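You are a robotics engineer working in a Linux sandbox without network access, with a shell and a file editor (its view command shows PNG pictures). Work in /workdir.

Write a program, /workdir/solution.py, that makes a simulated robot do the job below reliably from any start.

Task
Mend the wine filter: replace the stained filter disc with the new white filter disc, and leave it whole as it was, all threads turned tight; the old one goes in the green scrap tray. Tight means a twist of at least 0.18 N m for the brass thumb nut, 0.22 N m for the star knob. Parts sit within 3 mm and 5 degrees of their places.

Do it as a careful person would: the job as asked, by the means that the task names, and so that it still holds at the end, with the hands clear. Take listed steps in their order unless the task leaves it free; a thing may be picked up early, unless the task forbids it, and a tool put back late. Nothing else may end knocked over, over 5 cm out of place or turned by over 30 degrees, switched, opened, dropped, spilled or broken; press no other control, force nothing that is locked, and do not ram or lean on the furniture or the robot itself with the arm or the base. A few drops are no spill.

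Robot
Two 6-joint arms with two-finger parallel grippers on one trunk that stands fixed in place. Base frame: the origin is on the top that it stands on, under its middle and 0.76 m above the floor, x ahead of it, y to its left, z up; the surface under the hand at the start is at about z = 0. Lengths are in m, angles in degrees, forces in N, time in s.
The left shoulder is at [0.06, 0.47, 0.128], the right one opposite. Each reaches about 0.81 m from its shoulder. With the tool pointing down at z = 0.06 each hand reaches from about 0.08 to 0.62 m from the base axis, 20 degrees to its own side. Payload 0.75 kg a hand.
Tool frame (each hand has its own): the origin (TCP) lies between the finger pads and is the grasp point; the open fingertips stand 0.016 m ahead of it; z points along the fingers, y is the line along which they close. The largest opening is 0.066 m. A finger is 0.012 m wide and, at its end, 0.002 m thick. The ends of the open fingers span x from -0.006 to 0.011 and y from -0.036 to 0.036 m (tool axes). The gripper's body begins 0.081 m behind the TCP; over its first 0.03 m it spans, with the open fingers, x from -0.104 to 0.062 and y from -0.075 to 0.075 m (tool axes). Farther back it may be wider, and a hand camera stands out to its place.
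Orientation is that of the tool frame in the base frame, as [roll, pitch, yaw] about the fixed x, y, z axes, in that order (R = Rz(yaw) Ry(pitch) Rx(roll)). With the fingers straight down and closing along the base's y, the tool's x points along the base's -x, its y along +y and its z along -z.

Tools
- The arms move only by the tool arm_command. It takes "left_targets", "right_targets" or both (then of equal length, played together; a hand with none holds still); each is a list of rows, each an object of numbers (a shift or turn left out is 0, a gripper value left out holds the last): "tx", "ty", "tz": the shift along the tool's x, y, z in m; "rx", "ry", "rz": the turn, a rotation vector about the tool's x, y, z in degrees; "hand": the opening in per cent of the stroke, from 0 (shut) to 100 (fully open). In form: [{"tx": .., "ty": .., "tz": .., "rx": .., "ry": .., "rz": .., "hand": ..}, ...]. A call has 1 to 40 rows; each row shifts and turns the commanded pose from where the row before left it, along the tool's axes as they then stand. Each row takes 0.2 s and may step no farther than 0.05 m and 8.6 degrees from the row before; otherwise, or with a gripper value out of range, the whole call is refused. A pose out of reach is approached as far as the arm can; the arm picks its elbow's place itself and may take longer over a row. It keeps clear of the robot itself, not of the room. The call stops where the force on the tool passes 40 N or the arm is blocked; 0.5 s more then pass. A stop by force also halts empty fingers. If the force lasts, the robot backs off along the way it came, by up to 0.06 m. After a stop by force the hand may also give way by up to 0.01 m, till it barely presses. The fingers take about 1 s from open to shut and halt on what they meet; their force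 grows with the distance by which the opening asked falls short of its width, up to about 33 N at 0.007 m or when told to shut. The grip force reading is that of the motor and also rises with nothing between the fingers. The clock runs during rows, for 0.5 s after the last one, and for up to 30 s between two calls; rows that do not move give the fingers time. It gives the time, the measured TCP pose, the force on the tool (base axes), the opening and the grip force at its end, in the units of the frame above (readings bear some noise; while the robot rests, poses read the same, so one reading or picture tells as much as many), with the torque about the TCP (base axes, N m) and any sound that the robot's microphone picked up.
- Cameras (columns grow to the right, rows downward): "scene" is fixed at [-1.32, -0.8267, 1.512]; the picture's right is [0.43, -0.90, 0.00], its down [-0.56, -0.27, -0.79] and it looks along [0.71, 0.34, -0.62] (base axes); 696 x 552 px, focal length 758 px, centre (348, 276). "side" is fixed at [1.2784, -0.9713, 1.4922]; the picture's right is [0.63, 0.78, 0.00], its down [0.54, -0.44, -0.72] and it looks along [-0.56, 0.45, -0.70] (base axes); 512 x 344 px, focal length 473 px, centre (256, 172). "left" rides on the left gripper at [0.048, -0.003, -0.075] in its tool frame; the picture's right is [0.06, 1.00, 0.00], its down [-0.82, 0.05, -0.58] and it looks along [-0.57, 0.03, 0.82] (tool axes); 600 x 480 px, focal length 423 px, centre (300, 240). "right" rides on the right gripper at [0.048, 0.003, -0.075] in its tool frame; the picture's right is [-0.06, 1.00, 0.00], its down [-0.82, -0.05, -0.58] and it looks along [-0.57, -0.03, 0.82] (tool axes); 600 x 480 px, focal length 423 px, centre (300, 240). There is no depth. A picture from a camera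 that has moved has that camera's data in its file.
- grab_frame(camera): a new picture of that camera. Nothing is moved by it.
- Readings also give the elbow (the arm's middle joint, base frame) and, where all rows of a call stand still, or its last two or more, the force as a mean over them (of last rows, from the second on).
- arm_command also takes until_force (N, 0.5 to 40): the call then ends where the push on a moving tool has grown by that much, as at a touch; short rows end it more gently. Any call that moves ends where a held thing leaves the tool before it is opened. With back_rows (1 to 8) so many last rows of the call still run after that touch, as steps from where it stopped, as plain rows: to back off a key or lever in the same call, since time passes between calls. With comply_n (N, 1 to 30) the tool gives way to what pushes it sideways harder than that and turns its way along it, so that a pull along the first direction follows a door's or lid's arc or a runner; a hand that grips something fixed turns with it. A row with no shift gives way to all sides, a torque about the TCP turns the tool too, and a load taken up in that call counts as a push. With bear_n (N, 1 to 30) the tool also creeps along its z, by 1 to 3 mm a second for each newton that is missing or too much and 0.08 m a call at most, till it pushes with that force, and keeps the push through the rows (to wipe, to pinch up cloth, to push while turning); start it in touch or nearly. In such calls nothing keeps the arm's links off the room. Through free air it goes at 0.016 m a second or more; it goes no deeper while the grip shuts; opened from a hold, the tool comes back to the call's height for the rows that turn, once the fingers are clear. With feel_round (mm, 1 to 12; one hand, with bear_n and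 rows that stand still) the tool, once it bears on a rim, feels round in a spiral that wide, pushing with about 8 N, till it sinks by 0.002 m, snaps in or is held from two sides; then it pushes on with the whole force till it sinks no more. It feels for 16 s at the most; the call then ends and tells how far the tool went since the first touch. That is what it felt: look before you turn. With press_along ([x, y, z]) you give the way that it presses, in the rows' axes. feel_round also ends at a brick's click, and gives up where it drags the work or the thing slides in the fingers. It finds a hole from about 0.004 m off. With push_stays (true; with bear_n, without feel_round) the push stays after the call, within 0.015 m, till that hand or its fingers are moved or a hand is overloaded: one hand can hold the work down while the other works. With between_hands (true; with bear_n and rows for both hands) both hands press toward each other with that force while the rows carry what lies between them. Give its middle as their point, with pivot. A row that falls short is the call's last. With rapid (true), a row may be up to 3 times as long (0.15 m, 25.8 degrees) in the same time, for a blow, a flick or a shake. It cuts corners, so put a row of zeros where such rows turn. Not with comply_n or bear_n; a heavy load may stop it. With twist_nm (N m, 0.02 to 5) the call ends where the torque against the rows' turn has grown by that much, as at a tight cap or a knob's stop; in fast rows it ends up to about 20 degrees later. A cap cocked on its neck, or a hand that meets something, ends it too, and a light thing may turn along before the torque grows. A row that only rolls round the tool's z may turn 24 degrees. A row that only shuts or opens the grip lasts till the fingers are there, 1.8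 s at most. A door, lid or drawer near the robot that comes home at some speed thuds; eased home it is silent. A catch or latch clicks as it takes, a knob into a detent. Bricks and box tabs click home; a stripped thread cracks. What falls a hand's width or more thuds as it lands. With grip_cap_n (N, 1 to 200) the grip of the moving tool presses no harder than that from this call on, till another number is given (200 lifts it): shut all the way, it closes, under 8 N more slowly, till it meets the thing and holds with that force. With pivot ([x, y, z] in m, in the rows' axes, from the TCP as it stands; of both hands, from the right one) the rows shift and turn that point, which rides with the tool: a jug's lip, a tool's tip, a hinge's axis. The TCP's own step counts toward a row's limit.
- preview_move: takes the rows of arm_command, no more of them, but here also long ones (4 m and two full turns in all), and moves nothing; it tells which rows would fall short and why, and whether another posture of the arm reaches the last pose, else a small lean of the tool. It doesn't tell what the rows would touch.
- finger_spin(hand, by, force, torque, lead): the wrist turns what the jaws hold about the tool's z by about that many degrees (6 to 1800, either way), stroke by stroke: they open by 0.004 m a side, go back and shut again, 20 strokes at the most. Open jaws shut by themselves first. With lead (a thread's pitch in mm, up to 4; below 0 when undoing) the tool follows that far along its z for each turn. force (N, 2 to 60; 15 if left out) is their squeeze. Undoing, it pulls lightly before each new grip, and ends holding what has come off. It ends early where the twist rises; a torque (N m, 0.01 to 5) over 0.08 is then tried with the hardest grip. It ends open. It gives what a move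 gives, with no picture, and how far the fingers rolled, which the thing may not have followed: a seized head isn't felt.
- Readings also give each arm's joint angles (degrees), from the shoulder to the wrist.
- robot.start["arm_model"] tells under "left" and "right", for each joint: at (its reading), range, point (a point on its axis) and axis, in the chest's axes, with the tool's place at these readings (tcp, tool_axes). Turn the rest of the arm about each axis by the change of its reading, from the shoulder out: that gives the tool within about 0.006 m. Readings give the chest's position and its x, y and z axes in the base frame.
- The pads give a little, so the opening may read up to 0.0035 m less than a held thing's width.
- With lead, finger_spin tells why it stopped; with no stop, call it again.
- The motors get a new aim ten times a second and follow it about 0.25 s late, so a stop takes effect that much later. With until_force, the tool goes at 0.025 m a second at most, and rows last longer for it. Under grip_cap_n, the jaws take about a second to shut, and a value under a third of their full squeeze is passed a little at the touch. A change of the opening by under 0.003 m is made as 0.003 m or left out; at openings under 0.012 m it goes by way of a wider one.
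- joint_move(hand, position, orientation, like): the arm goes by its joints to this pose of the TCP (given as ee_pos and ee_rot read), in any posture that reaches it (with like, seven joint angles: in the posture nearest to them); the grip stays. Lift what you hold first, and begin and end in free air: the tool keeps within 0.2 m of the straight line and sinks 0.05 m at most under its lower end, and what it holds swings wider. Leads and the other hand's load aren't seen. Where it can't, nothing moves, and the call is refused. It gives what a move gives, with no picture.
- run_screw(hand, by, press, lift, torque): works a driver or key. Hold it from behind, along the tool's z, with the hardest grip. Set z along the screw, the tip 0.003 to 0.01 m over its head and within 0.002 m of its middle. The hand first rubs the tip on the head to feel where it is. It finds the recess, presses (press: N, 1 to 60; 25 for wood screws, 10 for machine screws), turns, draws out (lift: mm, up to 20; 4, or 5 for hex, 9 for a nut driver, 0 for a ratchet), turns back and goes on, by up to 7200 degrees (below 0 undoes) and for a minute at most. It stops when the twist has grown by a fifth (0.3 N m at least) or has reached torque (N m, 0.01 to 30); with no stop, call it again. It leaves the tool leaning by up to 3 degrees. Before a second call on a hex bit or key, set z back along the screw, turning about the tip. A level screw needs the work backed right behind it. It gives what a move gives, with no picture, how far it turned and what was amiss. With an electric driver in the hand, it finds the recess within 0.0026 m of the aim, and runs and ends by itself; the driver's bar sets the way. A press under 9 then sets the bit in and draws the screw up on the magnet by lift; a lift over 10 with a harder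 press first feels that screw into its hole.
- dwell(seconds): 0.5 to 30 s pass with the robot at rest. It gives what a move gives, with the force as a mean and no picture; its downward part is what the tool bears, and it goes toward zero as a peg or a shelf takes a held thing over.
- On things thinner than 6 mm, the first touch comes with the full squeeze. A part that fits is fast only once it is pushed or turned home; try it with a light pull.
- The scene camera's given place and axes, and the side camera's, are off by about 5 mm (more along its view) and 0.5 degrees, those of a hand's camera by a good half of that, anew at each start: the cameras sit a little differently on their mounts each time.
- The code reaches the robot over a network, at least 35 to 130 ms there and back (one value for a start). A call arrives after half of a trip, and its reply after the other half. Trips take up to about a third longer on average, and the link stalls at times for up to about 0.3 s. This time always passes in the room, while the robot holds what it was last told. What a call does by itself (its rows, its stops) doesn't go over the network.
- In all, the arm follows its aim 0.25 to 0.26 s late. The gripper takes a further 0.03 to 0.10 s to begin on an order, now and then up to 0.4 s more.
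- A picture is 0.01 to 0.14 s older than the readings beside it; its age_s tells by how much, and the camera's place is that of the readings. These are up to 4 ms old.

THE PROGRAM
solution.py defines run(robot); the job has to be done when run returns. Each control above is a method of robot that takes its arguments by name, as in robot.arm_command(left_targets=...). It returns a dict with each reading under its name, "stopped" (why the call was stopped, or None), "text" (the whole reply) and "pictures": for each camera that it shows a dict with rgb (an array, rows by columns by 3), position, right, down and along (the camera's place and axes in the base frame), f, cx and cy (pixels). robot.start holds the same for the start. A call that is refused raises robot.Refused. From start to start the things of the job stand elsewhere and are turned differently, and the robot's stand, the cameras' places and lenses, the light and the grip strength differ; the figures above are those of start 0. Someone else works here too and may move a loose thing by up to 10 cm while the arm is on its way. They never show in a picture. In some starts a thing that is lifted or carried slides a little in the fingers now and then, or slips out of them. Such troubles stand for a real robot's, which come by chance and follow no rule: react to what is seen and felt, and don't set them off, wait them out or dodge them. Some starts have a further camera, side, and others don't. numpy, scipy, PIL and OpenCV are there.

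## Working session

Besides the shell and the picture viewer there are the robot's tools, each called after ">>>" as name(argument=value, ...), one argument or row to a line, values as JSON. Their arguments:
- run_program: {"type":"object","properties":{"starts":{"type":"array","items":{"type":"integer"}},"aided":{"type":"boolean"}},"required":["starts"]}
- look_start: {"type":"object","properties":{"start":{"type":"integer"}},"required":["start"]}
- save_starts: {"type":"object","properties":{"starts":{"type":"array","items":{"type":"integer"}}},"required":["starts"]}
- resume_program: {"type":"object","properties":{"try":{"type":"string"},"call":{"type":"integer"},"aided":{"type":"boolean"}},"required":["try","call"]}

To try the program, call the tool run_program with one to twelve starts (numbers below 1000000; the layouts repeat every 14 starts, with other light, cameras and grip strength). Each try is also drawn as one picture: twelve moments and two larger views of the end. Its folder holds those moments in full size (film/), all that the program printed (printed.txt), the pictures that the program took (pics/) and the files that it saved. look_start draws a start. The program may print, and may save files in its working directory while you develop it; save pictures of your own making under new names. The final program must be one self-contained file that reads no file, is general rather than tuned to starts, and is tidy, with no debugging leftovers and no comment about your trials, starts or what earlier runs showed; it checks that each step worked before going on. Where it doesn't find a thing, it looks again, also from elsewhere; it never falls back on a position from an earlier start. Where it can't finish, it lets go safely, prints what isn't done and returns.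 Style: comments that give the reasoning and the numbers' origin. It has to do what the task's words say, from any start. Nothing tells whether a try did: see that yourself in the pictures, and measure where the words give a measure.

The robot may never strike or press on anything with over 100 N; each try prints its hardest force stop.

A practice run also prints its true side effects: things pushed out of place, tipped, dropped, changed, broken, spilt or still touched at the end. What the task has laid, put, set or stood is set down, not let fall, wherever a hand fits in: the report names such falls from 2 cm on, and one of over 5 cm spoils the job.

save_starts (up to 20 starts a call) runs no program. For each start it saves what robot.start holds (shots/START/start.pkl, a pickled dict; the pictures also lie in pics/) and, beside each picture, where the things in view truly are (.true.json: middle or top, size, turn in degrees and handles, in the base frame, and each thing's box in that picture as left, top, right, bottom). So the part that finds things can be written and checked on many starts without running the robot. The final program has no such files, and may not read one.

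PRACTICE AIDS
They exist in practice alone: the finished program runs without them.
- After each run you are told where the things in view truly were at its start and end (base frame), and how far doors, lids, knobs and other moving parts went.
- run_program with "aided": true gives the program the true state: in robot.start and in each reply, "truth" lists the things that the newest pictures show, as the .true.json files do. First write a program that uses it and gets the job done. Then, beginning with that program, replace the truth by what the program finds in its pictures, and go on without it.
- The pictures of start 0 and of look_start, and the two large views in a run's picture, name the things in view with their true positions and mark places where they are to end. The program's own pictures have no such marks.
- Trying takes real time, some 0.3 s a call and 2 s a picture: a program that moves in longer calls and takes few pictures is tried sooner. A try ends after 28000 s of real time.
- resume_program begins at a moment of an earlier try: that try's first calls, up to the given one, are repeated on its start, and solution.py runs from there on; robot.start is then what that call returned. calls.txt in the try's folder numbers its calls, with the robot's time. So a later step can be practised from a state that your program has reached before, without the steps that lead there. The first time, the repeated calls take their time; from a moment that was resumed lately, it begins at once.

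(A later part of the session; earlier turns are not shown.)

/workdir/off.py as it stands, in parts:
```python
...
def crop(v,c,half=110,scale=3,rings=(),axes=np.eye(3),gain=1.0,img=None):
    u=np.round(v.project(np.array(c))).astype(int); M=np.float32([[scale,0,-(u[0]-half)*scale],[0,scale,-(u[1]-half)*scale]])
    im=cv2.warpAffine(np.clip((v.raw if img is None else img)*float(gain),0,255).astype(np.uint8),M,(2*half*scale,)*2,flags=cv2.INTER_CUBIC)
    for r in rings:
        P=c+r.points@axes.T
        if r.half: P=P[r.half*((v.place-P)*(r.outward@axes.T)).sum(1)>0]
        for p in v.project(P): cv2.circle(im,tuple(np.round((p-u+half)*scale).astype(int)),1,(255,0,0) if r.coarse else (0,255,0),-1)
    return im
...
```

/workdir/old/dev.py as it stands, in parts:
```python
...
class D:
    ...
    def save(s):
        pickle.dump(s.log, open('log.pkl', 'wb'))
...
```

>>> run_program(
  starts=[144,145,146,147,148,149,150,151,152,153,154,155],
  aided=false,
)

```text
start 144: the program ran to its end; ended at 1056 s after 744 calls; force stops 0; side effects: none; picture: runs/057_start144/film.png
truly, at the start (base frame, m): white filter disc middle [0.245, -0.007, 0.048], turned -90.0 degrees; white filter disc middle [0.27, 0.208, 0.028], turned -90.0 degrees; filter dome middle [0.245, -0.007, 0.078], turned -90.0 degrees; brass thumb nut middle [0.245, -0.007, 0.097], turned -90.0 degrees; star knob middle [0.245, -0.007, 0.14], turned -90.0 degrees; stained filter disc middle [0.245, -0.007, 0.076], turned -90.0 degrees; green scrap tray top [0.313, -0.248, 0.004], turned -80.0 degrees; wine filter base middle [0.245, -0.007, 0.067], turned -90.0 degrees; disc board middle [0.27, 0.208, 0.015], turned -90.0 degrees; scrap tray middle [0.313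, -0.248, 0.014], turned -80.0 degrees; glass middle [0.597, 0.13, 0.045], turned 156.0 degrees; water carafe middle [0.61, 0.278, 0.105], turned 180.0 degrees
truly, at the end (base frame, m): white filter disc middle [0.246, -0.006, 0.048], turned -93.0 degrees; white filter disc middle [0.246, -0.006, 0.076], turned -112.0 degrees; filter dome middle [0.246, -0.007, 0.078], turned -88.0 degrees; brass thumb nut middle [0.246, -0.006, 0.097], turned 25.0 degrees; star knob middle [0.246, -0.006, 0.139], turned 22.0 degrees; stained filter disc middle [0.318, -0.245, 0.018], turned -122.0 degrees; green scrap tray top [0.313, -0.248, 0.004], turned -80.0 degrees; wine filter leaflet middle [0.552, -0.424, 0.133], turned -90.0 degrees; scrap tray middle [0.313, -0.248, 0.014], turned -80.0 degrees; orange middle [0.52, 0.463, 0.038], turned -178.0 degrees; disc board middle [0.269, 0.208, 0.015], turned -90.0 degrees; fruit bowl middle [0.555, 0.453, 0.036], turned 180.0 degrees; apple middle [0.592, 0.454, 0.037], turned -179.0 degrees; water carafe middle [0.61, 0.278, 0.105], turned 180.0 degrees
The filter is mended.

start 145: the program ran to its end; ended at 979 s after 714 calls; force stops 0; side effects: none; picture: runs/057_start145/film.png
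truly, at the start (base frame, m): white filter disc middle [0.245, -0.007, 0.048], turned -90.0 degrees; white filter disc middle [0.27, 0.208, 0.028], turned -90.0 degrees; filter dome middle [0.245, -0.007, 0.078], turned -90.0 degrees; brass thumb nut middle [0.245, -0.007, 0.097], turned -90.0 degrees; star knob middle [0.245, -0.007, 0.14], turned -90.0 degrees; stained filter disc middle [0.245, -0.007, 0.076], turned -90.0 degrees; green scrap tray top [0.296, -0.219, 0.004], turned -93.0 degrees; wine filter base middle [0.245, -0.007, 0.067], turned -90.0 degrees; disc board middle [0.27, 0.208, 0.015], turned -90.0 degrees; scrap tray middle [0.296, -0.219, 0.014], turned -93.0 degrees; glass middle [0.591, 0.125, 0.045], turned -175.0 degrees; water carafe middle [0.61, 0.278, 0.105], turned 180.0 degrees
truly, at the end (base frame, m): white filter disc middle [0.246, -0.004, 0.048], turned -148.0 degrees; white filter disc middle [0.246, -0.005, 0.076], turned -176.0 degrees; filter dome middle [0.247, -0.005, 0.078], turned -88.0 degrees; brass thumb nut middle [0.246, -0.005, 0.097], turned 26.0 degrees; star knob middle [0.246, -0.005, 0.139], turned 18.0 degrees; stained filter disc middle [0.3, -0.212, 0.018], turned -110.0 degrees; green scrap tray top [0.296, -0.219, 0.004], turned -93.0 degrees; wine filter leaflet middle [0.538, -0.439, 0.133], turned -89.0 degrees; orange middle [0.52, 0.463, 0.038], turned -177.0 degrees; scrap tray middle [0.296, -0.219, 0.014], turned -93.0 degrees; disc board middle [0.27, 0.208, 0.015], turned -90.0 degrees; fruit bowl middle [0.555, 0.453, 0.036], turned -180.0 degrees; apple middle [0.592, 0.454, 0.037], turned -179.0 degrees; water carafe middle [0.61, 0.278, 0.105], turned 180.0 degrees
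The filter is mended.

start 146: the program ran to its end; ended at 1008 s after 752 calls; force stops 0; side effects: none; picture: runs/057_start146/film.png
truly, at the start (base frame, m): white filter disc middle [0.145, 0.043, 0.048], turned -90.0 degrees; white filter disc middle [0.17, 0.258, 0.028], turned -90.0 degrees; filter dome middle [0.145, 0.043, 0.078], turned -90.0 degrees; star knob middle [0.145, 0.043, 0.14], turned -90.0 degrees; stained filter disc middle [0.145, 0.043, 0.076], turned -90.0 degrees; green scrap tray top [0.224, -0.19, 0.004], turned -76.0 degrees; scrap tray middle [0.224, -0.19, 0.014], turned -76.0 degrees; disc board middle [0.17, 0.258, 0.015], turned -90.0 degrees; glass middle [0.492, 0.22, 0.045], turned -159.0 degrees; water carafe middle [0.51, 0.328, 0.105], turned 180.0 degrees; wine filter base middle [0.145, 0.043, 0.067], turned -90.0 degrees; wine filter leaflet middle [0.454, -0.378, 0.133], turned -88.0 degrees; orange middle [0.42, 0.513, 0.038], turned -177.0 degrees; fruit bowl middle [0.455, 0.503, 0.036], turned -180.0 degrees; apple middle [0.492, 0.504, 0.037], turned -179.0 degrees
truly, at the end (base frame, m): white filter disc middle [0.145, 0.042, 0.048], turned -90.0 degrees; white filter disc middle [0.146, 0.043, 0.076], turned -107.0 degrees; filter dome middle [0.146, 0.042, 0.078], turned -91.0 degrees; brass thumb nut middle [0.145, 0.043, 0.097], turned 16.0 degrees; star knob middle [0.145, 0.043, 0.139], turned 13.0 degrees; stained filter disc middle [0.224, -0.183, 0.018], turned -109.0 degrees; green scrap tray top [0.224, -0.19, 0.004], turned -76.0 degrees; wine filter leaflet middle [0.454, -0.378, 0.133], turned -88.0 degrees; orange middle [0.42, 0.513, 0.038], turned -177.0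 degrees; fruit bowl middle [0.455, 0.503, 0.036], turned -180.0 degrees; water carafe middle [0.51, 0.328, 0.105], turned 180.0 degrees; apple middle [0.492, 0.504, 0.037], turned -179.0 degrees; disc board middle [0.17, 0.257, 0.015], turned -90.0 degrees; scrap tray middle [0.224, -0.19, 0.014], turned -76.0 degrees; glass middle [0.492, 0.22, 0.045], turned -159.0 degrees
The filter is mended.

start 147: the program ran to its end; ended at 983 s after 733 calls; force stops 0; side effects: none; picture: runs/057_start147/film.png
truly, at the start (base frame, m): white filter disc middle [0.245, -0.007, 0.048], turned -90.0 degrees; white filter disc middle [0.27, 0.208, 0.028], turned -90.0 degrees; filter dome middle [0.245, -0.007, 0.078], turned -90.0 degrees; brass thumb nut middle [0.245, -0.007, 0.097], turned -90.0 degrees; star knob middle [0.245, -0.007, 0.14], turned -90.0 degrees; stained filter disc middle [0.245, -0.007, 0.076], turned -90.0 degrees; green scrap tray top [0.302, -0.233, 0.004], turned -84.0 degrees; wine filter base middle [0.245, -0.007, 0.067], turned -90.0 degrees; disc board middle [0.27, 0.208, 0.015], turned -90.0 degrees; scrap tray middle [0.302, -0.233, 0.014], turned -84.0 degrees; glass middle [0.584, 0.127, 0.045], turned -154.0 degrees; water carafe middle [0.61, 0.278, 0.105], turned 180.0 degrees
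truly, at the end (base frame, m): white filter disc middle [0.245, -0.007, 0.048], turned -90.0 degrees; white filter disc middle [0.245, -0.007, 0.076], turned -108.0 degrees; filter dome middle [0.245, -0.008, 0.078], turned -88.0 degrees; brass thumb nut middle [0.245, -0.007, 0.097], turned 25.0 degrees; star knob middle [0.245, -0.007, 0.139], turned 19.0 degrees; stained filter disc middle [0.305, -0.227, 0.018], turned -115.0 degrees; green scrap tray top [0.302, -0.233, 0.004], turned -84.0 degrees; wine filter leaflet middle [0.55, -0.404, 0.133], turned -91.0 degrees; scrap tray middle [0.302, -0.233, 0.014], turned -84.0 degrees; orange middle [0.52, 0.463, 0.038], turned -178.0 degrees; disc board middle [0.271, 0.206, 0.015], turned -90.0 degrees; fruit bowl middle [0.555, 0.453, 0.036], turned 180.0 degrees; apple middle [0.592, 0.454, 0.037], turned -179.0 degrees; water carafe middle [0.61, 0.278, 0.105], turned 180.0 degrees
The filter is mended.

start 148: the program ran to its end; ended at 958 s after 710 calls; force stops 0; side effects: none; picture: runs/057_start148/film.png
truly, at the start (base frame, m): white filter disc middle [0.245, -0.007, 0.048], turned -90.0 degrees; white filter disc middle [0.27, 0.208, 0.028], turned -90.0 degrees; filter dome middle [0.245, -0.007, 0.078], turned -90.0 degrees; brass thumb nut middle [0.245, -0.007, 0.097], turned -90.0 degrees; star knob middle [0.245, -0.007, 0.14], turned -90.0 degrees; stained filter disc middle [0.245, -0.007, 0.076], turned -90.0 degrees; green scrap tray top [0.304, -0.253, 0.004], turned -75.0 degrees; wine filter base middle [0.245, -0.007, 0.067], turned -90.0 degrees; disc board middle [0.27, 0.208, 0.015], turned -90.0 degrees; scrap tray middle [0.304, -0.253,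 0.014], turned -75.0 degrees; glass middle [0.601, 0.155, 0.045], turned -169.0 degrees; water carafe middle [0.61, 0.278, 0.105], turned 180.0 degrees
truly, at the end (base frame, m): white filter disc middle [0.246, -0.007, 0.048], turned -98.0 degrees; white filter disc middle [0.246, -0.007, 0.076], turned -117.0 degrees; filter dome middle [0.245, -0.008, 0.078], turned -87.0 degrees; brass thumb nut middle [0.245, -0.007, 0.097], turned 8.0 degrees; star knob middle [0.245, -0.007, 0.139], turned 20.0 degrees; stained filter disc middle [0.31, -0.25, 0.018], turned -119.0 degrees; green scrap tray top [0.304, -0.252, 0.004], turned -75.0 degrees; scrap tray middle [0.304, -0.252, 0.014], turned -75.0 degrees; wine filter leaflet middle [0.559, -0.429, 0.133], turned -91.0 degrees; orange middle [0.52, 0.463, 0.038], turned -178.0 degrees; disc board middle [0.269, 0.209, 0.015], turned -90.0 degrees; fruit bowl middle [0.555, 0.453, 0.036], turned 180.0 degrees; apple middle [0.592, 0.454, 0.037], turned -179.0 degrees; water carafe middle [0.61, 0.278, 0.105], turned 180.0 degrees
The filter is mended.

start 149: the program ran to its end; ended at 1004 s after 730 calls; force stops 0; side effects: none; picture: runs/057_start149/film.png
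truly, at the start (base frame, m): white filter disc middle [0.145, 0.043, 0.048], turned -90.0 degrees; white filter disc middle [0.17, 0.258, 0.028], turned -90.0 degrees; filter dome middle [0.145, 0.043, 0.078], turned -90.0 degrees; brass thumb nut middle [0.145, 0.043, 0.097], turned -90.0 degrees; star knob middle [0.145, 0.043, 0.14], turned -90.0 degrees; stained filter disc middle [0.145, 0.043, 0.076], turned -90.0 degrees; green scrap tray top [0.213, -0.173, 0.004], turned -95.0 degrees; wine filter leaflet middle [0.451, -0.391, 0.133], turned -91.0 degrees; disc board middle [0.17, 0.258, 0.015], turned -90.0 degrees; water carafe middle [0.51, 0.328, 0.105], turned 180.0 degrees; glass middle [0.494, 0.215, 0.045], turned 159.0 degrees; wine filter base middle [0.145, 0.043, 0.067], turned -90.0 degrees; orange middle [0.42, 0.513, 0.038], turned -177.0 degrees; scrap tray middle [0.213, -0.173, 0.014], turned -95.0 degrees; fruit bowl middle [0.455, 0.503, 0.036], turned -180.0 degrees
truly, at the end (base frame, m): white filter disc middle [0.142, 0.048, 0.048], turned -95.0 degrees; white filter disc middle [0.142, 0.05, 0.076], turned -108.0 degrees; filter dome middle [0.141, 0.048, 0.078], turned -94.0 degrees; brass thumb nut middle [0.141, 0.049, 0.097], turned 16.0 degrees; star knob middle [0.141, 0.049, 0.139], turned 12.0 degrees; stained filter disc middle [0.213, -0.165, 0.018], turned -111.0 degrees; green scrap tray top [0.214, -0.173, 0.004], turned -95.0 degrees; wine filter leaflet middle [0.451, -0.391, 0.133], turned -91.0 degrees; orange middle [0.42, 0.513, 0.038], turned -177.0 degrees; water carafe middle [0.51, 0.328, 0.105], turned 180.0 degrees; fruit bowl middle [0.455, 0.503, 0.036], turned -180.0 degrees; apple middle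 [0.492, 0.504, 0.037], turned -179.0 degrees; disc board middle [0.17, 0.258, 0.015], turned -90.0 degrees; glass middle [0.494, 0.215, 0.045], turned 159.0 degrees; scrap tray middle [0.214, -0.173, 0.014], turned -95.0 degrees
The filter is mended.

start 150: the program ran to its end; ended at 1167 s after 855 calls; force stops 0; side effects: none; picture: runs/057_start150/film.png
truly, at the start (base frame, m): white filter disc middle [0.245, 0.043, 0.048], turned -90.0 degrees; white filter disc middle [0.27, 0.258, 0.028], turned -90.0 degrees; filter dome middle [0.245, 0.043, 0.078], turned -90.0 degrees; brass thumb nut middle [0.245, 0.043, 0.097], turned -90.0 degrees; star knob middle [0.245, 0.043, 0.14], turned -90.0 degrees; stained filter disc middle [0.245, 0.043, 0.076], turned -90.0 degrees; green scrap tray top [0.29, -0.198, 0.004], turned -85.0 degrees; disc board middle [0.27, 0.258, 0.015], turned -90.0 degrees; wine filter base middle [0.245, 0.043, 0.067], turned -90.0 degrees; scrap tray middle [0.29, -0.198, 0.014], turned -85.0 degrees; glass middle [0.572, 0.172, 0.045], turned -166.0 degrees; water carafe middle [0.61, 0.328, 0.105], turned 180.0 degrees
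truly, at the end (base frame, m): white filter disc middle [0.245, 0.043, 0.048], turned -90.0 degrees; white filter disc middle [0.245, 0.044, 0.076], turned -113.0 degrees; filter dome middle [0.246, 0.043, 0.078], turned -82.0 degrees; brass thumb nut middle [0.245, 0.043, 0.097], turned 28.0 degrees; star knob middle [0.245, 0.043, 0.139], turned 24.0 degrees; stained filter disc middle [0.293, -0.192, 0.018], turned -113.0 degrees; green scrap tray top [0.29, -0.198, 0.004], turned -85.0 degrees; wine filter leaflet middle [0.545, -0.399, 0.133], turned -88.0 degrees; disc board middle [0.269, 0.258, 0.015], turned -90.0 degrees; orange middle [0.52, 0.513, 0.038], turned -177.0 degrees; scrap tray middle [0.29, -0.198, 0.014], turned -85.0 degrees; fruit bowl middle [0.555, 0.503, 0.036], turned -180.0 degrees; water carafe middle [0.61, 0.328, 0.105], turned 180.0 degrees; apple middle [0.592, 0.504, 0.037], turned -179.0 degrees
Trying again: the dome slipped from the fingers
Trying again: the dome slipped from the fingers
The filter is mended.

start 151: the program ran to its end; ended at 1026 s after 729 calls; force stops 0; side effects: none; picture: runs/057_start151/film.png
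truly, at the start (base frame, m): white filter disc middle [0.245, -0.007, 0.048], turned -90.0 degrees; white filter disc middle [0.27, 0.208, 0.028], turned -90.0 degrees; filter dome middle [0.245, -0.007, 0.078], turned -90.0 degrees; brass thumb nut middle [0.245, -0.007, 0.097], turned -90.0 degrees; star knob middle [0.245, -0.007, 0.14], turned -90.0 degrees; stained filter disc middle [0.245, -0.007, 0.076], turned -90.0 degrees; green scrap tray top [0.3, -0.233, 0.004], turned -103.0 degrees; wine filter base middle [0.245, -0.007, 0.067], turned -90.0 degrees; disc board middle [0.27, 0.208, 0.015], turned -90.0 degrees; scrap tray middle [0.3, -0.233, 0.014], turned -103.0 degrees; glass middle [0.586, 0.148, 0.045], turned -140.0 degrees; water carafe middle [0.61, 0.278, 0.105], turned 180.0 degrees; wine filter leaflet middle [0.535, -0.398, 0.133], turned -90.0 degrees
truly, at the end (base frame, m): white filter disc middle [0.246, -0.007, 0.048], turned -90.0 degrees; white filter disc middle [0.245, -0.006, 0.076], turned -109.0 degrees; filter dome middle [0.246, -0.008, 0.078], turned -89.0 degrees; brass thumb nut middle [0.245, -0.007, 0.097], turned 26.0 degrees; star knob middle [0.245, -0.007, 0.139], turned 22.0 degrees; stained filter disc middle [0.307, -0.228, 0.018], turned -115.0 degrees; green scrap tray top [0.301, -0.233, 0.004], turned -103.0 degrees; wine filter leaflet middle [0.535, -0.398, 0.133], turned -90.0 degrees; scrap tray middle [0.301, -0.233, 0.014], turned -103.0 degrees; orange middle [0.52, 0.465, 0.038], turned -177.0 degrees; disc board middle [0.27, 0.209, 0.015], turned -90.0 degrees; fruit bowl middle [0.555, 0.455, 0.036], turned -180.0 degrees; apple middle [0.592, 0.456, 0.037], turned -179.0 degrees; water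 carafe middle [0.61, 0.278, 0.105], turned 180.0 degrees
The filter is mended.

start 152: the program ran to its end; ended at 967 s after 715 calls; force stops 0; side effects: none; picture: runs/057_start152/film.png
truly, at the start (base frame, m): white filter disc middle [0.195, -0.007, 0.048], turned -90.0 degrees; white filter disc middle [0.22, 0.208, 0.028], turned -90.0 degrees; filter dome middle [0.195, -0.007, 0.078], turned -90.0 degrees; brass thumb nut middle [0.195, -0.007, 0.097], turned -90.0 degrees; star knob middle [0.195, -0.007, 0.14], turned -90.0 degrees; stained filter disc middle [0.195, -0.007, 0.076], turned -90.0 degrees; green scrap tray top [0.25, -0.226, 0.004], turned -83.0 degrees; scrap tray middle [0.25, -0.226, 0.014], turned -83.0 degrees; wine filter base middle [0.195, -0.007, 0.067], turned -90.0 degrees; disc board middle [0.22, 0.208, 0.015], turned -90.0 degrees; glass middle [0.564, 0.172, 0.045], turned -177.0 degrees; water carafe middle [0.56, 0.278, 0.105], turned 180.0 degrees; wine filter leaflet middle [0.503, -0.404, 0.133], turned -89.0 degrees
truly, at the end (base frame, m): white filter disc middle [0.195, -0.008, 0.048], turned -91.0 degrees; white filter disc middle [0.195, -0.007, 0.076], turned -107.0 degrees; filter dome middle [0.194, -0.006, 0.078], turned -90.0 degrees; star knob middle [0.195, -0.007, 0.139], turned 17.0 degrees; stained filter disc middle [0.252, -0.22, 0.018], turned -113.0 degrees; green scrap tray top [0.25, -0.226, 0.004], turned -83.0 degrees; wine filter leaflet middle [0.503, -0.404, 0.133], turned -89.0 degrees; orange middle [0.47, 0.463, 0.038], turned -177.0 degrees; fruit bowl middle [0.505, 0.453, 0.036], turned -180.0 degrees; scrap tray middle [0.25, -0.226, 0.014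], turned -83.0 degrees; disc board middle [0.219, 0.211, 0.015], turned -90.0 degrees; apple middle [0.542, 0.454, 0.037], turned -179.0 degrees; water carafe middle [0.56, 0.278, 0.105], turned 180.0 degrees
The filter is mended.

start 153: the program ran to its end; ended at 1101 s after 798 calls; force stops 0; side effects: none; picture: runs/057_start153/film.png
truly, at the start (base frame, m): white filter disc middle [0.245, -0.007, 0.048], turned -90.0 degrees; white filter disc middle [0.27, 0.208, 0.028], turned -90.0 degrees; filter dome middle [0.245, -0.007, 0.078], turned -90.0 degrees; brass thumb nut middle [0.245, -0.007, 0.097], turned -90.0 degrees; star knob middle [0.245, -0.007, 0.14], turned -90.0 degrees; stained filter disc middle [0.245, -0.007, 0.076], turned -90.0 degrees; green scrap tray top [0.31, -0.251, 0.004], turned -85.0 degrees; wine filter base middle [0.245, -0.007, 0.067], turned -90.0 degrees; disc board middle [0.27, 0.208, 0.015], turned -90.0 degrees; scrap tray middle [0.31, -0.251, 0.014], turned -85.0 degrees; glass middle [0.576, 0.135, 0.045], turned 173.0 degrees; water carafe middle [0.61, 0.278, 0.105], turned 180.0 degrees
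truly, at the end (base frame, m): white filter disc middle [0.246, -0.007, 0.048], turned -91.0 degrees; white filter disc middle [0.245, -0.006, 0.076], turned -111.0 degrees; filter dome middle [0.246, -0.008, 0.078], turned -88.0 degrees; brass thumb nut middle [0.245, -0.007, 0.097], turned 27.0 degrees; star knob middle [0.245, -0.007, 0.139], turned 18.0 degrees; stained filter disc middle [0.315, -0.248, 0.018], turned -118.0 degrees; green scrap tray top [0.31, -0.251, 0.004], turned -85.0 degrees; wine filter leaflet middle [0.55, -0.396, 0.133], turned -90.0 degrees; scrap tray middle [0.31, -0.251, 0.014], turned -85.0 degrees; orange middle [0.52, 0.463, 0.038], turned -178.0 degrees; disc board middle [0.271, 0.208, 0.015], turned -90.0 degrees; fruit bowl middle [0.555, 0.453, 0.036], turned 180.0 degrees; apple middle [0.592, 0.454, 0.037], turned -179.0 degrees; water carafe middle [0.61, 0.278, 0.105], turned 180.0 degrees
The filter is mended.

start 154: the program ran to its end; ended at 975 s after 727 calls; force stops 0; side effects: none; picture: runs/057_start154/film.png
truly, at the start (base frame, m): white filter disc middle [0.145, 0.043, 0.048], turned -90.0 degrees; white filter disc middle [0.17, 0.258, 0.028], turned -90.0 degrees; filter dome middle [0.145, 0.043, 0.078], turned -90.0 degrees; brass thumb nut middle [0.145, 0.043, 0.097], turned -90.0 degrees; star knob middle [0.145, 0.043, 0.14], turned -90.0 degrees; stained filter disc middle [0.145, 0.043, 0.076], turned -90.0 degrees; green scrap tray top [0.219, -0.211, 0.004], turned -92.0 degrees; glass middle [0.465, 0.227, 0.045], turned -171.0 degrees; scrap tray middle [0.219, -0.211, 0.014], turned -92.0 degrees; disc board middle [0.17, 0.258, 0.015], turned -90.0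 degrees; water carafe middle [0.51, 0.328, 0.105], turned 180.0 degrees; wine filter base middle [0.145, 0.043, 0.067], turned -90.0 degrees; wine filter leaflet middle [0.45, -0.38, 0.133], turned -88.0 degrees; orange middle [0.42, 0.513, 0.038], turned -178.0 degrees; fruit bowl middle [0.455, 0.503, 0.036], turned 180.0 degrees
truly, at the end (base frame, m): white filter disc middle [0.148, 0.046, 0.048], turned -88.0 degrees; white filter disc middle [0.147, 0.046, 0.076], turned -104.0 degrees; filter dome middle [0.147, 0.046, 0.078], turned -90.0 degrees; brass thumb nut middle [0.148, 0.046, 0.097], turned 18.0 degrees; star knob middle [0.148, 0.046, 0.139], turned 18.0 degrees; stained filter disc middle [0.207, -0.196, 0.018], turned -112.0 degrees; green scrap tray top [0.22, -0.211, 0.004], turned -92.0 degrees; wine filter leaflet middle [0.45, -0.38, 0.133], turned -88.0 degrees; orange middle [0.42, 0.513, 0.038], turned -178.0 degrees; water carafe middle [0.51, 0.328, 0.105], turned 180.0 degrees; fruit bowl middle [0.455, 0.503, 0.036], turned 180.0 degrees; apple middle [0.492, 0.504, 0.037], turned -179.0 degrees; disc board middle [0.17, 0.258, 0.015], turned -90.0 degrees; scrap tray middle [0.22, -0.211, 0.014], turned -92.0 degrees; glass middle [0.465, 0.227, 0.045], turned -171.0 degrees
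The filter is mended.

start 155: the program ran to its end; ended at 1056 s after 777 calls; force stops 0; side effects: none; picture: runs/057_start155/film.png
truly, at the start (base frame, m): white filter disc middle [0.245, -0.007, 0.048], turned -90.0 degrees; white filter disc middle [0.27, 0.208, 0.028], turned -90.0 degrees; filter dome middle [0.245, -0.007, 0.078], turned -90.0 degrees; brass thumb nut middle [0.245, -0.007, 0.097], turned -90.0 degrees; star knob middle [0.245, -0.007, 0.14], turned -90.0 degrees; stained filter disc middle [0.245, -0.007, 0.076], turned -90.0 degrees; green scrap tray top [0.314, -0.229, 0.004], turned -102.0 degrees; wine filter base middle [0.245, -0.007, 0.067], turned -90.0 degrees; disc board middle [0.27, 0.208, 0.015], turned -90.0 degrees; scrap tray middle [0.314, -0.229, 0.014], turned -102.0 degrees; glass middle [0.603, 0.15, 0.045], turned -170.0 degrees; water carafe middle [0.61, 0.278, 0.105], turned 180.0 degrees
truly, at the end (base frame, m): white filter disc middle [0.245, -0.007, 0.048], turned -92.0 degrees; white filter disc middle [0.244, -0.006, 0.076], turned -109.0 degrees; filter dome middle [0.246, -0.007, 0.078], turned -88.0 degrees; brass thumb nut middle [0.245, -0.007, 0.097], turned 30.0 degrees; star knob middle [0.245, -0.007, 0.139], turned 16.0 degrees; stained filter disc middle [0.32, -0.223, 0.018], turned -120.0 degrees; green scrap tray top [0.314, -0.229, 0.004], turned -102.0 degrees; wine filter leaflet middle [0.54, -0.415, 0.133], turned -89.0 degrees; orange middle [0.52, 0.463, 0.038], turned -178.0 degrees; scrap tray middle [0.314, -0.229, 0.014], turned -102.0 degrees; disc board middle [0.27, 0.208, 0.015], turned -90.0 degrees; fruit bowl middle [0.555, 0.453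, 0.036], turned 180.0 degrees; apple middle [0.592, 0.454, 0.037], turned -179.0 degrees; water carafe middle [0.61, 0.278, 0.105], turned 180.0 degrees
The filter is mended.
```

```bash
cd /workdir && cat t_tight.py | head -60 && ls runs/057_start150 && cat runs/057_start150/printed.txt && head -20 runs/057_start150/calls.txt
```

```text
import pickle,sys,time
import dbgsol as S
from dbgsol import *
import hook
hook.VERBOSE=True
class R: start=pickle.load(open('/workdir/shots/1/start.pkl','rb'))
h=Hand(R,'left',.29); h.foot=np.array([.245,-.007,0]); h.board=h.foot+[.025,.215,0]; h.stack=[LOWER,NEW]
S.find_heading=lambda v,m,r,y,arms: np.pi/4 if arms==4 else np.pi/2
h.map_fixtures([])
for p in (DOME,KNOB,NUT): h.reserve(p)
h.places[KNOB]=h.spots[KNOB]+UP*.027; h.places[DOME]=h.spots[DOME]+UP*.096
print({p.name:mm(s) for p,s in h.spots.items()})
def lying(c,a,tilt=90):
    axes=turn(toward((a+90)*RAD)*tilt*RAD); z=-(NUT.hull@axes.T+0.0075*axes[:,2])[:,2].min()
    return Fit(np.r_[c,z]+axes[:,2]*.0075,axes,1)
cases=[('101',[.252,.117],a) for a in (65,90,115,245,270,295)]+[('board edge',[.29,.117],a) for a in (0,180,20,45)]+[('base',[.245+.096,-.007],a) for a in (90,270)]+[('base',[.245-.068,.061],a) for a in (45,225)]+[('base face',[.245+.063,.056],a) for a in (45,225)]+[('corner',[.266,.088],a) for a in (0,90,135,180)]+[('free',[.4,.3],a) for a in (0,90,200)]
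for name,c,a in cases:
    fit=lying(c,a)
    h.arm.q=h.arm.joints_for(np.array([.2,.2,.2]),h.arm.down(np.array([.2,.2,.2])),h.arm.q)
    t=time.time(); print(name,c,a,'gap',mm(gaps(fit.top+NUT.hull@fit.axes.T,h.things(NUT)[1:]).min()),end='')
    try: h.choose_grip(NUT,fit,[])
    except Failed as e: print(e)
print(time.time()-t)
t=time.time(); h.choose_grip(NUT,Fit(np.array([.27,.115,.015]),np.eye(3),1),[]); print(time.time()-t)
calls.txt
film
film.png
pics
printed.txt
solution.py
Trying again: the dome slipped from the fingers
Trying again: the dome slipped from the fingers
The filter is mended.
1 1.2 s joint_move
2 2.0 s joint_move
3 3.0 s arm_command
4 4.9 s arm_command
5 8.1 s arm_command
6 9.1 s arm_command
7 10.7 s arm_command
8 12.3 s arm_command
9 12.4 s grab_frame
10 14.1 s arm_command
11 15.5 s arm_command
12 15.7 s grab_frame
13 17.8 s arm_command
14 19.8 s arm_command
15 19.9 s grab_frame
16 21.7 s arm_command
17 23.9 s arm_command
18 24.0 s grab_frame
19 25.6 s arm_command
20 27.3 s arm_command
```

View /workdir/runs/057_start150/film.png

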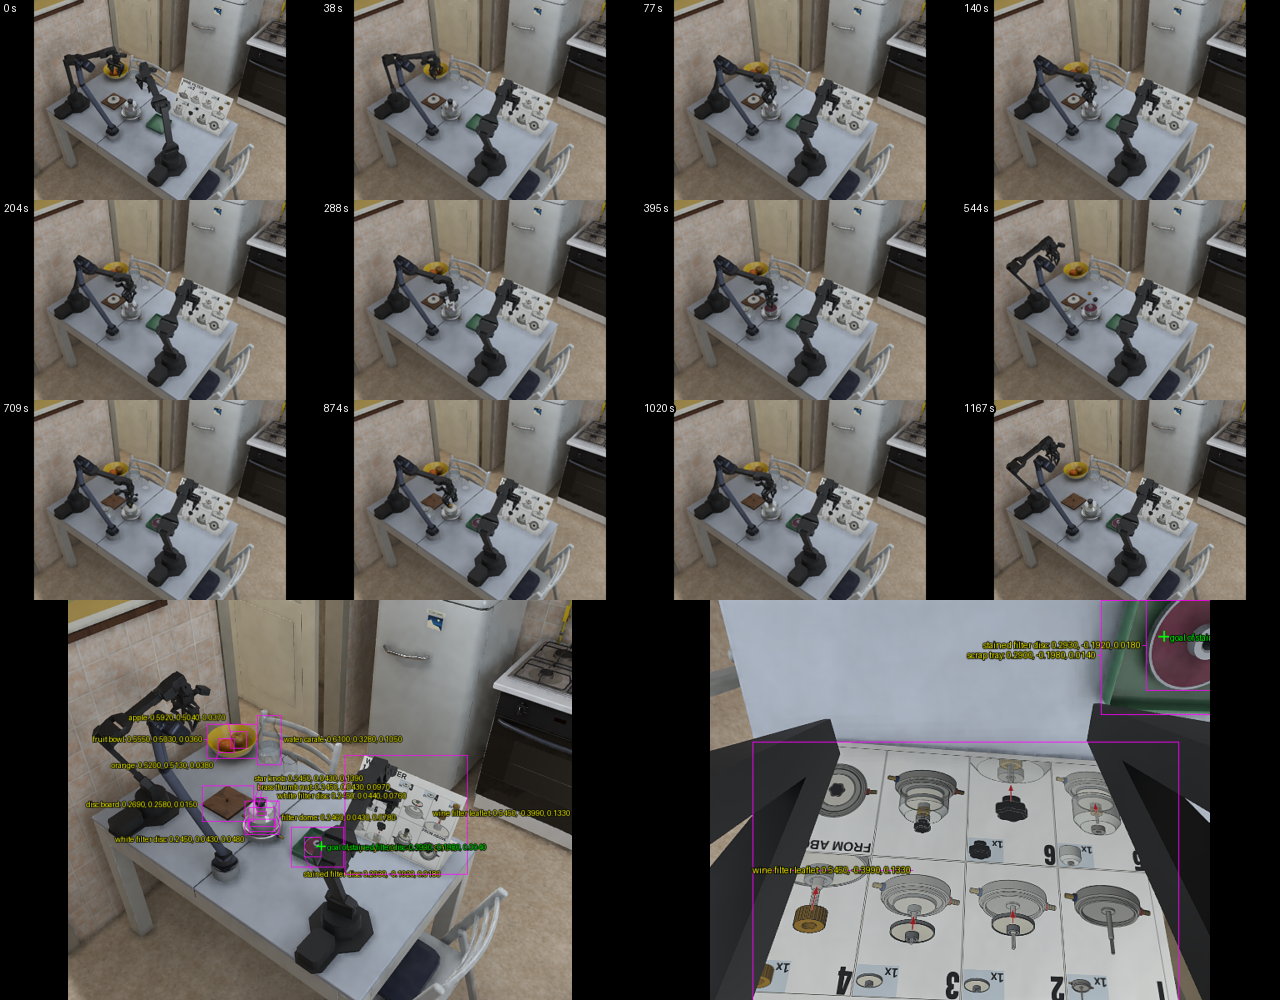

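```bash
cd /workdir; echo ------; grep -n -i -E "tight|torque|twist" solution.py | head -60
```

```text
------
14:Lengths are in m, angles in rad, twists in N m. A part's place is the middle of its top.
201:    pitch, thread: its thread's pitch and the length that it runs down. tight: the twist that the task asks for.
205:                 phases=(0,), pitch=0.0, thread=0.0, tight=0.0):
210:        self.pitch, self.thread, self.tight = pitch, thread, tight
243:                pitch=0.00175, thread=0.0105, tight=0.18)
265:                phases=(0, 15, 30, 45), pitch=0.00125, thread=0.0075, tight=0.22)
554:        self.twist = reply[self.side + "_ft_torque"][2]
1368:                arm.roll(STROKE - start, 18, **({"twist_nm": 0.3} if risen > 0.003 else {}))
1399:    def tighten(self, part, friction):
1400:        """One stroke in short steps; whether the twist beyond the wrist's friction has reached 1.6 times what is asked,
1403:        filter along, and one step with the lesser twist will do."""
1405:        start, firm, twist = arm.tcp, [], 0.0
1407:            arm.roll(-(4 if twist > 0.05 else 15) * RAD, still=3)
1408:            twist = arm.twist - friction
1409:            firm.append(twist > 1.25 * part.tight)
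1410:            if twist > 1.6 * part.tight or sum(firm[-3:]) == 3:
1417:        """Run the held part down its thread and tighten it. The strokes that run free show the wrist's own friction."""
1424:                if self.tighten(part, np.median(friction or [0.15])):  # 0.15: this wrist's usual friction
1426:            elif arm.roll(-STROKE - start, 15, still=3, twist_nm=0.25):
1427:                friction.append(arm.twist)
1434:        raise Failed("the %s doesn't get tight" % part.name)
1487:        """From wherever it is, bring the part to its seat, tighten it, and see that it sits there."""
1599:        yield ("tighten the " if part.pitch else "put on the ") + part.name, partial(worker.persist, worker.put_on, part)
```

```bash
cd /workdir && for s in $(seq 144 155); do echo "$s: $(tr '\n' '|' < runs/057_start$s/printed.txt)"; cmp -s runs/057_start$s/solution.py solution.py || echo DIFFERENT; done; ls runs/057_start150/pics | head -8; ls runs/057_start150/pics | wc -l; ls runs/057_start150/film
```

```text
144: The filter is mended.|
145: The filter is mended.|
146: The filter is mended.|
147: The filter is mended.|
148: The filter is mended.|
149: The filter is mended.|
150: Trying again: the dome slipped from the fingers|Trying again: the dome slipped from the fingers|The filter is mended.|
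151: The filter is mended.|
152: The filter is mended.|
153: The filter is mended.|
154: The filter is mended.|
155: The filter is mended.|
000_left.json
000_left.png
000_right.json
000_right.png
000_scene.json
000_scene.png
000_side.json
000_side.png
184
00_0s.png
01_38s.png
02_77s.png
03_140s.png
04_204s.png
05_288s.png
06_395s.png
07_544s.png
08_709s.png
09_874s.png
10_1020s.png
11_1167s.png
```

```bash
cd /workdir && sed -n 1,30p solution.py && echo ... && sed -n 1395,1440p solution.py && echo ... && sed -n 1484,1619p solution.py
```

```text
"""Mend the wine filter: replace its stained disc with the new one.

The filter is a stack on a threaded rod: base, lower disc, stained disc, thumb nut, clear dome, star knob. The left arm
takes off knob, dome and nut and sets them down. The right arm, on the tray's side, scraps the stained disc. The left
arm then puts on the new disc, the nut, the dome and the knob.

The bores leave about a millimetre of play, while the arms' readings are off by millimetres and degrees. Therefore:
- each arm first calibrates itself with its hand camera on a disc;
- a part is found by fitting its round edges in that camera's picture, last of all right before it is gripped;
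- each small move is aimed anew from the readings, with the lead that the joints' friction needs.
The force readings are mostly friction, so a touch is told from the hand not getting on. A part that has slipped or
been moved is looked for however it lies, stood on its spot again, and the step is repeated.

Lengths are in m, angles in rad, twists in N m. A part's place is the middle of its top.
"""
from collections import namedtuple
from functools import partial
from itertools import chain, islice, product

import cv2
import numpy as np
from scipy.optimize import least_squares
from scipy.spatial.transform import Rotation

UP = np.array([0.0, 0.0, 1.0])
LEVEL = np.array([1.0, 1.0, 0.0])
RAD = np.pi / 180


# ---------------------------------------------------------------- Geometry
...
            raise Failed("the %s is upside down" % part.name)
        self.places[part] = rest
        self.stack.append(part)

    def tighten(self, part, friction):
        """One stroke in short steps; whether the twist beyond the wrist's friction has reached 1.6 times what is asked,
        or 1.25 times in three steps running: the margin covers the friction's scatter of about 0.05 N m.
        Fingers that skid round the part push the hand off the axis. At 4 mm that ends the stroke, before they drag the
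        filter along, and one step with the lesser twist will do."""
        arm = self.arm
        start, firm, twist = arm.tcp, [], 0.0
        while arm.q[5] > -STROKE + 5 * RAD:
            arm.roll(-(4 if twist > 0.05 else 15) * RAD, still=3)
            twist = arm.twist - friction
            firm.append(twist > 1.25 * part.tight)
            if twist > 1.6 * part.tight or sum(firm[-3:]) == 3:
                return True
            if apart(arm.tcp, start) > 0.004:
                return any(firm)
        return False

    def screw_on(self, part):
        """Run the held part down its thread and tighten it. The strokes that run free show the wrist's own friction."""
        arm, top = self.arm, self.places[part]
        friction = []
        for stroke in range(int(part.thread / part.pitch) + 6):
            arm.press(0.006)
            to_go, start = top[2] - self.seat(part)[2], arm.q[5]
            if to_go < part.pitch + 0.0012:  # within a stroke of the seat, as far as the camera can tell
                if self.tighten(part, np.median(friction or [0.15])):  # 0.15: this wrist's usual friction
                    return
            elif arm.roll(-STROKE - start, 15, still=3, twist_nm=0.25):
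                friction.append(arm.twist)
            elif to_go > part.pitch + 0.004:
                self.unscrew(part)
                raise Failed("the %s's thread is crossed" % part.name)
            if stroke == 0 and self.comes_up():
                raise Failed("the %s's thread doesn't take" % part.name)
            top = self.regrip(part, top + UP * part.pitch * (arm.q[5] - start) / (2 * np.pi), STROKE)
        raise Failed("the %s doesn't get tight" % part.name)

    # The steps of the job

    def locate(self, part, spin, passed):
        """The top of the part, upright on the rod or on its spot. One that is elsewhere is first brought to its spot."""
        for _ in range(5):
...
            self.locate(part, self.present_spin(), passed)

    def put_on(self, part, passed):
        """From wherever it is, bring the part to its seat, tighten it, and see that it sits there."""
        spin = SPIN if part.pitch else 0.0
        top = self.locate(part, spin, passed)
        if part not in self.stack and not self.centred:
            self.centre()
            top = self.locate(part, spin, passed)
        self.pick(part, top, spin)
        if part not in self.stack or not part.pitch:
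            self.lift(part)
            self.thread_on(part)
        if part.pitch:
            self.screw_on(part)
        self.arm.let_go()
        self.arm.move(at_height(self.arm.tcp, self.seat(part)[2] + 0.06), self.arm.axes)
        self.centre()
        self.spots.pop(part, None)

    def withdraw(self):
        """Leave a step that went wrong: what is held is set down on its spot, or left on its thread; the hand goes up."""
        arm, part = self.arm, self.arm.load
        if part and not (part.pitch and part in self.stack and not self.comes_up()):
            try:
                if part not in self.spots:
                    self.reserve(part)
                self.lift(part)
                self.put_down(part, self.spots[part], self.present_spin())
            except Failed:
                if not arm.load:
                    raise
                # It can't be got to its spot, so it is lowered where it is.
                arm.slide(at_height(arm.tcp, self.foot[2] + self.hang(part, arm.axes) - 0.01), arm.axes, 0.005, give=0.007)
                self.release(part)
        arm.let_go()
        self.straighten()

    def persist(self, step, part):
        """Do a step; after a slip or a miss, look afresh and do it again."""
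        passed, failed = [], False
        for _ in range(6):
            try:
                if failed:
                    self.withdraw()
                return step(part, passed)
            except Lost:
                raise
            except Failed as why:
                print("Trying again:", why)
                failed, self.centred = True, False
                if isinstance(why, Slipped):
                    self.astray[part], self.places[part] = np.eye(3), self.held_top()
        raise Failed("the %s couldn't be brought to its place" % part.name)


def survey(worker, helper):
    """Calibrate the left arm on the new disc, find the filter, and choose where its parts are to wait."""
    worker.arm.wake()
    helper.arm.wake()
    helper.rest()
    on_board = 0.042  # the board's 0.014 and the disc's own height
    for top in worker.look_round(NEW, on_board, give=0.015, lean=0.2):
        top, views = worker.calibrate(NEW, top, [(50, 0.08, 0.25), (-40, 0.09, 0.2), (10, 0.06, 0.13), (70, 0.1, 0.21),
                                                 (-120, 0.08, 0.21), (130, 0.15, 0.22), (135, 0.2, 0.21)])
        if top is not None:
            break
    else:
        raise Failed("the new disc can't be found")
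    worker.places[NEW], worker.board = top, top - UP * on_board
    table = worker.board[2]
    # The search begins straight ahead of the mast, where both arms reach.
    for top in worker.look_round(KNOB, table + KNOB.seat, at_height(top * [1, 0, 0], table)):
        top = worker.hover(KNOB, top)
        if top is not None:
            break
    else:
        raise Failed("the filter can't be found")
    worker.foot, worker.stack = at_height(top, table), [LOWER, OLD, NUT, DOME, KNOB]
    worker.map_fixtures(views)
    for part in (DOME, KNOB, NUT):
        worker.reserve(part)


def scrap(worker, helper):
    """Calibrate the right arm on the stained disc, find the tray, and lay the disc in it."""
    worker.rest()
    for top in helper.look_round(OLD, OLD.seat, worker.foot, give=0.015, lean=0.2):
        top, _ = helper.calibrate(OLD, top, [(-25, 0.15, 0.27), (40, 0.1, 0.22), (0, 0.12, 0.25), (-25, 0.07, 0.19),
                                             (-55, 0.11, 0.24), (-85, 0.08, 0.21)])
        if top is not None:
            break
    else:
        raise Failed("the stained disc can't be found")
    helper.foot, helper.stack = top - UP * OLD.seat, [LOWER, OLD]
    # The tray is loose too, so it is found again afterwards; 0.03 off its middle the disc would lie on its rim.
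    for _ in range(3):
        helper.spots[OLD] = helper.seek_tray()
        if OLD not in helper.stack and apart(helper.places[OLD], helper.spots[OLD]) <= 0.03:
            break
        helper.persist(helper.take_off, OLD)
    else:
        raise Failed("the stained disc isn't in the tray")
    helper.rest()
    worker.stack.remove(OLD)
    worker.centre()


def steps(worker, helper):
    """The steps of the job in their order, each with its name."""
    yield "find the new disc and the filter", partial(survey, worker, helper)
    for part in (KNOB, DOME, NUT):
        yield "take off the " + part.name, partial(worker.persist, worker.take_off, part)
    yield "lay the stained disc in the tray", partial(scrap, worker, helper)
    for part in (NEW, NUT, DOME, KNOB):
        yield ("tighten the " if part.pitch else "put on the ") + part.name, partial(worker.persist, worker.put_on, part)
    yield "take the hands away", worker.rest


def run(robot):
    # Glass and carafe stand from 0.29 beyond the filter on the left, the leaflet from 0.2 on the right.
    hands = Hand(robot, "left", far=0.29), Hand(robot, "right", far=0.2)
    to_do = dict(steps(*hands))
    try:
        for name, step in list(to_do.items()):
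            step()
            del to_do[name]
        print("The filter is mended.")
    except (Failed, robot.Refused) as why:
        print("Stopped: %s. Not done: %s." % (why, "; ".join(to_do)))
        for hand in hands:
            try:
                hand.withdraw()
                hand.rest()
            except (Failed, robot.Refused) as why:
                print("The %s hand isn't clear: %s." % (hand.arm.side, why))
```

```bash
cd /workdir && python3 - <<'E'
from PIL import Image, ImageDraw
W=Image.new('RGB',(4*400,3*330),'white')
import glob
for i,s in enumerate(range(144,156)):
    f=sorted(glob.glob(f'runs/057_start{s}/film/*.png'))[-1]
    im=Image.open(f).convert('RGB')
    w,h=im.size
    c=im.crop((int(w*.2),int(h*.28),int(w*.66),int(h*.76))).resize((400,330),Image.LANCZOS)
    ImageDraw.Draw(c).text((4,4),str(s),fill='yellow')
    W.paste(c,((i%4)*400,(i//4)*330))
W.save('/workdir/ends_057.png')
E
```

```text
(no output)
```

View /workdir/ends_057.png

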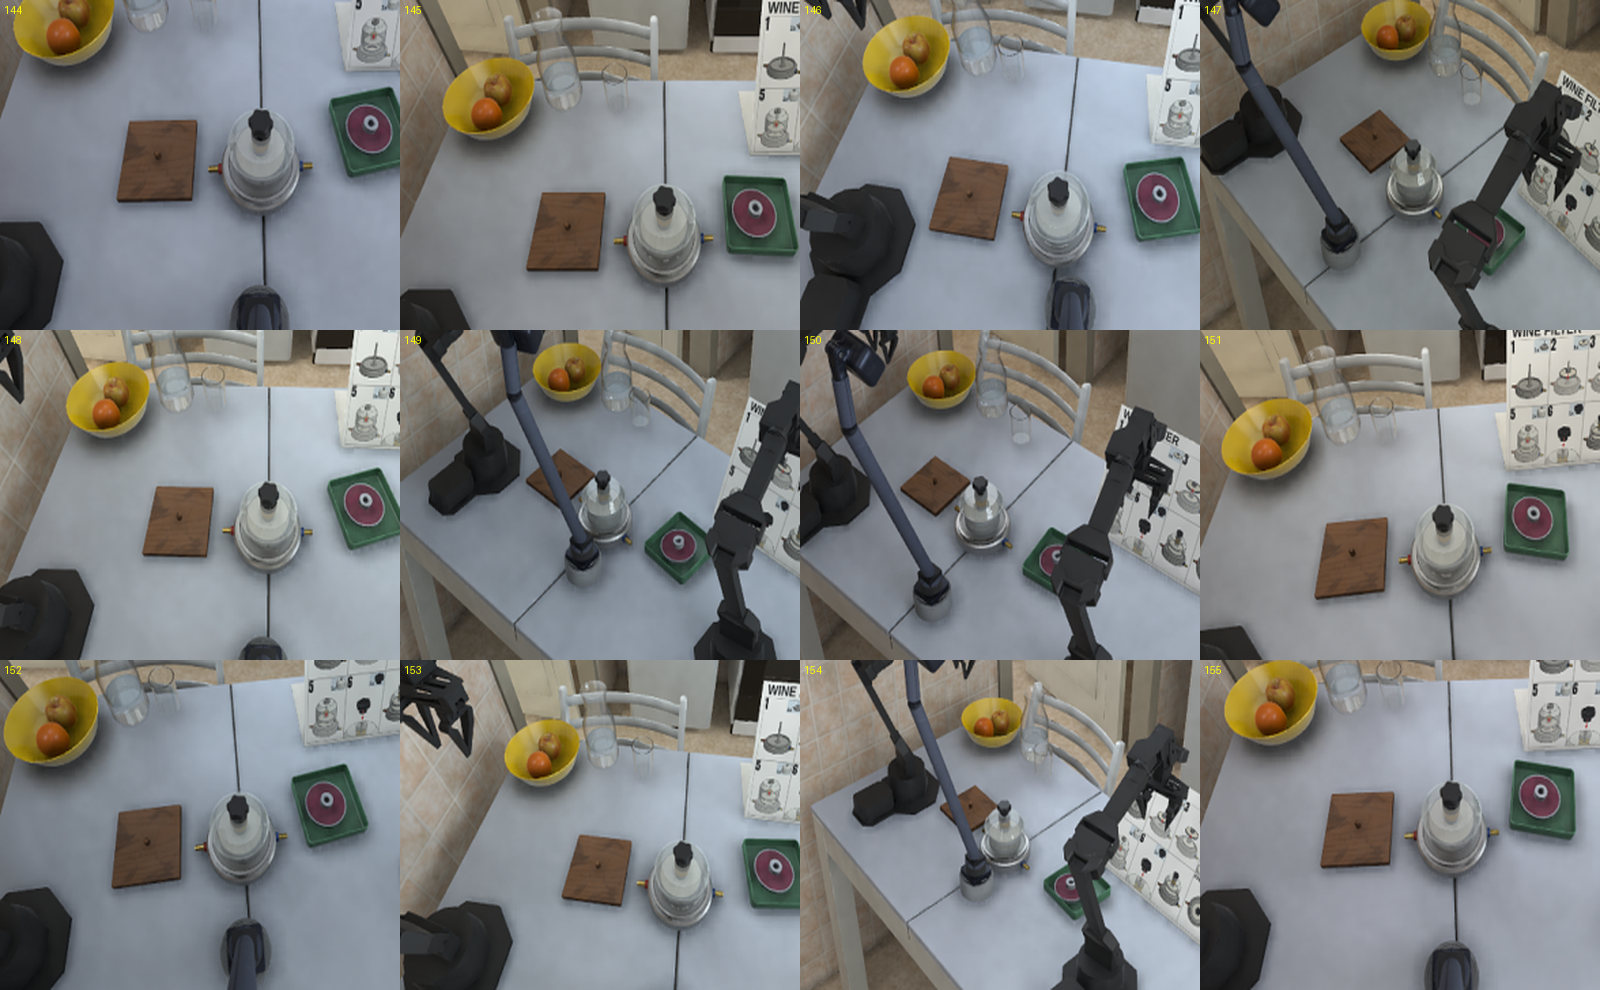

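```bash
cd /workdir && cmp solution.py old/final_057.py && echo "file = the one just tried" && grep -n -E "\bopen\(|pickle|imwrite|imread|np\.(load|save)|truth|TODO|DEBUG|start [0-9]+|run 0[0-9]+" solution.py; grep -n "print(" solution.py; grep -n -E "^(import|from) " solution.py
```

```text
file = the one just tried
1533:                print("Trying again:", why)
1611:        print("The filter is mended.")
1613:        print("Stopped: %s. Not done: %s." % (why, "; ".join(to_do)))
1619:                print("The %s hand isn't clear: %s." % (hand.arm.side, why))
16:from collections import namedtuple
17:from functools import partial
18:from itertools import chain, islice, product
20:import cv2
21:import numpy as np
22:from scipy.optimize import least_squares
23:from scipy.spatial.transform import Rotation
```

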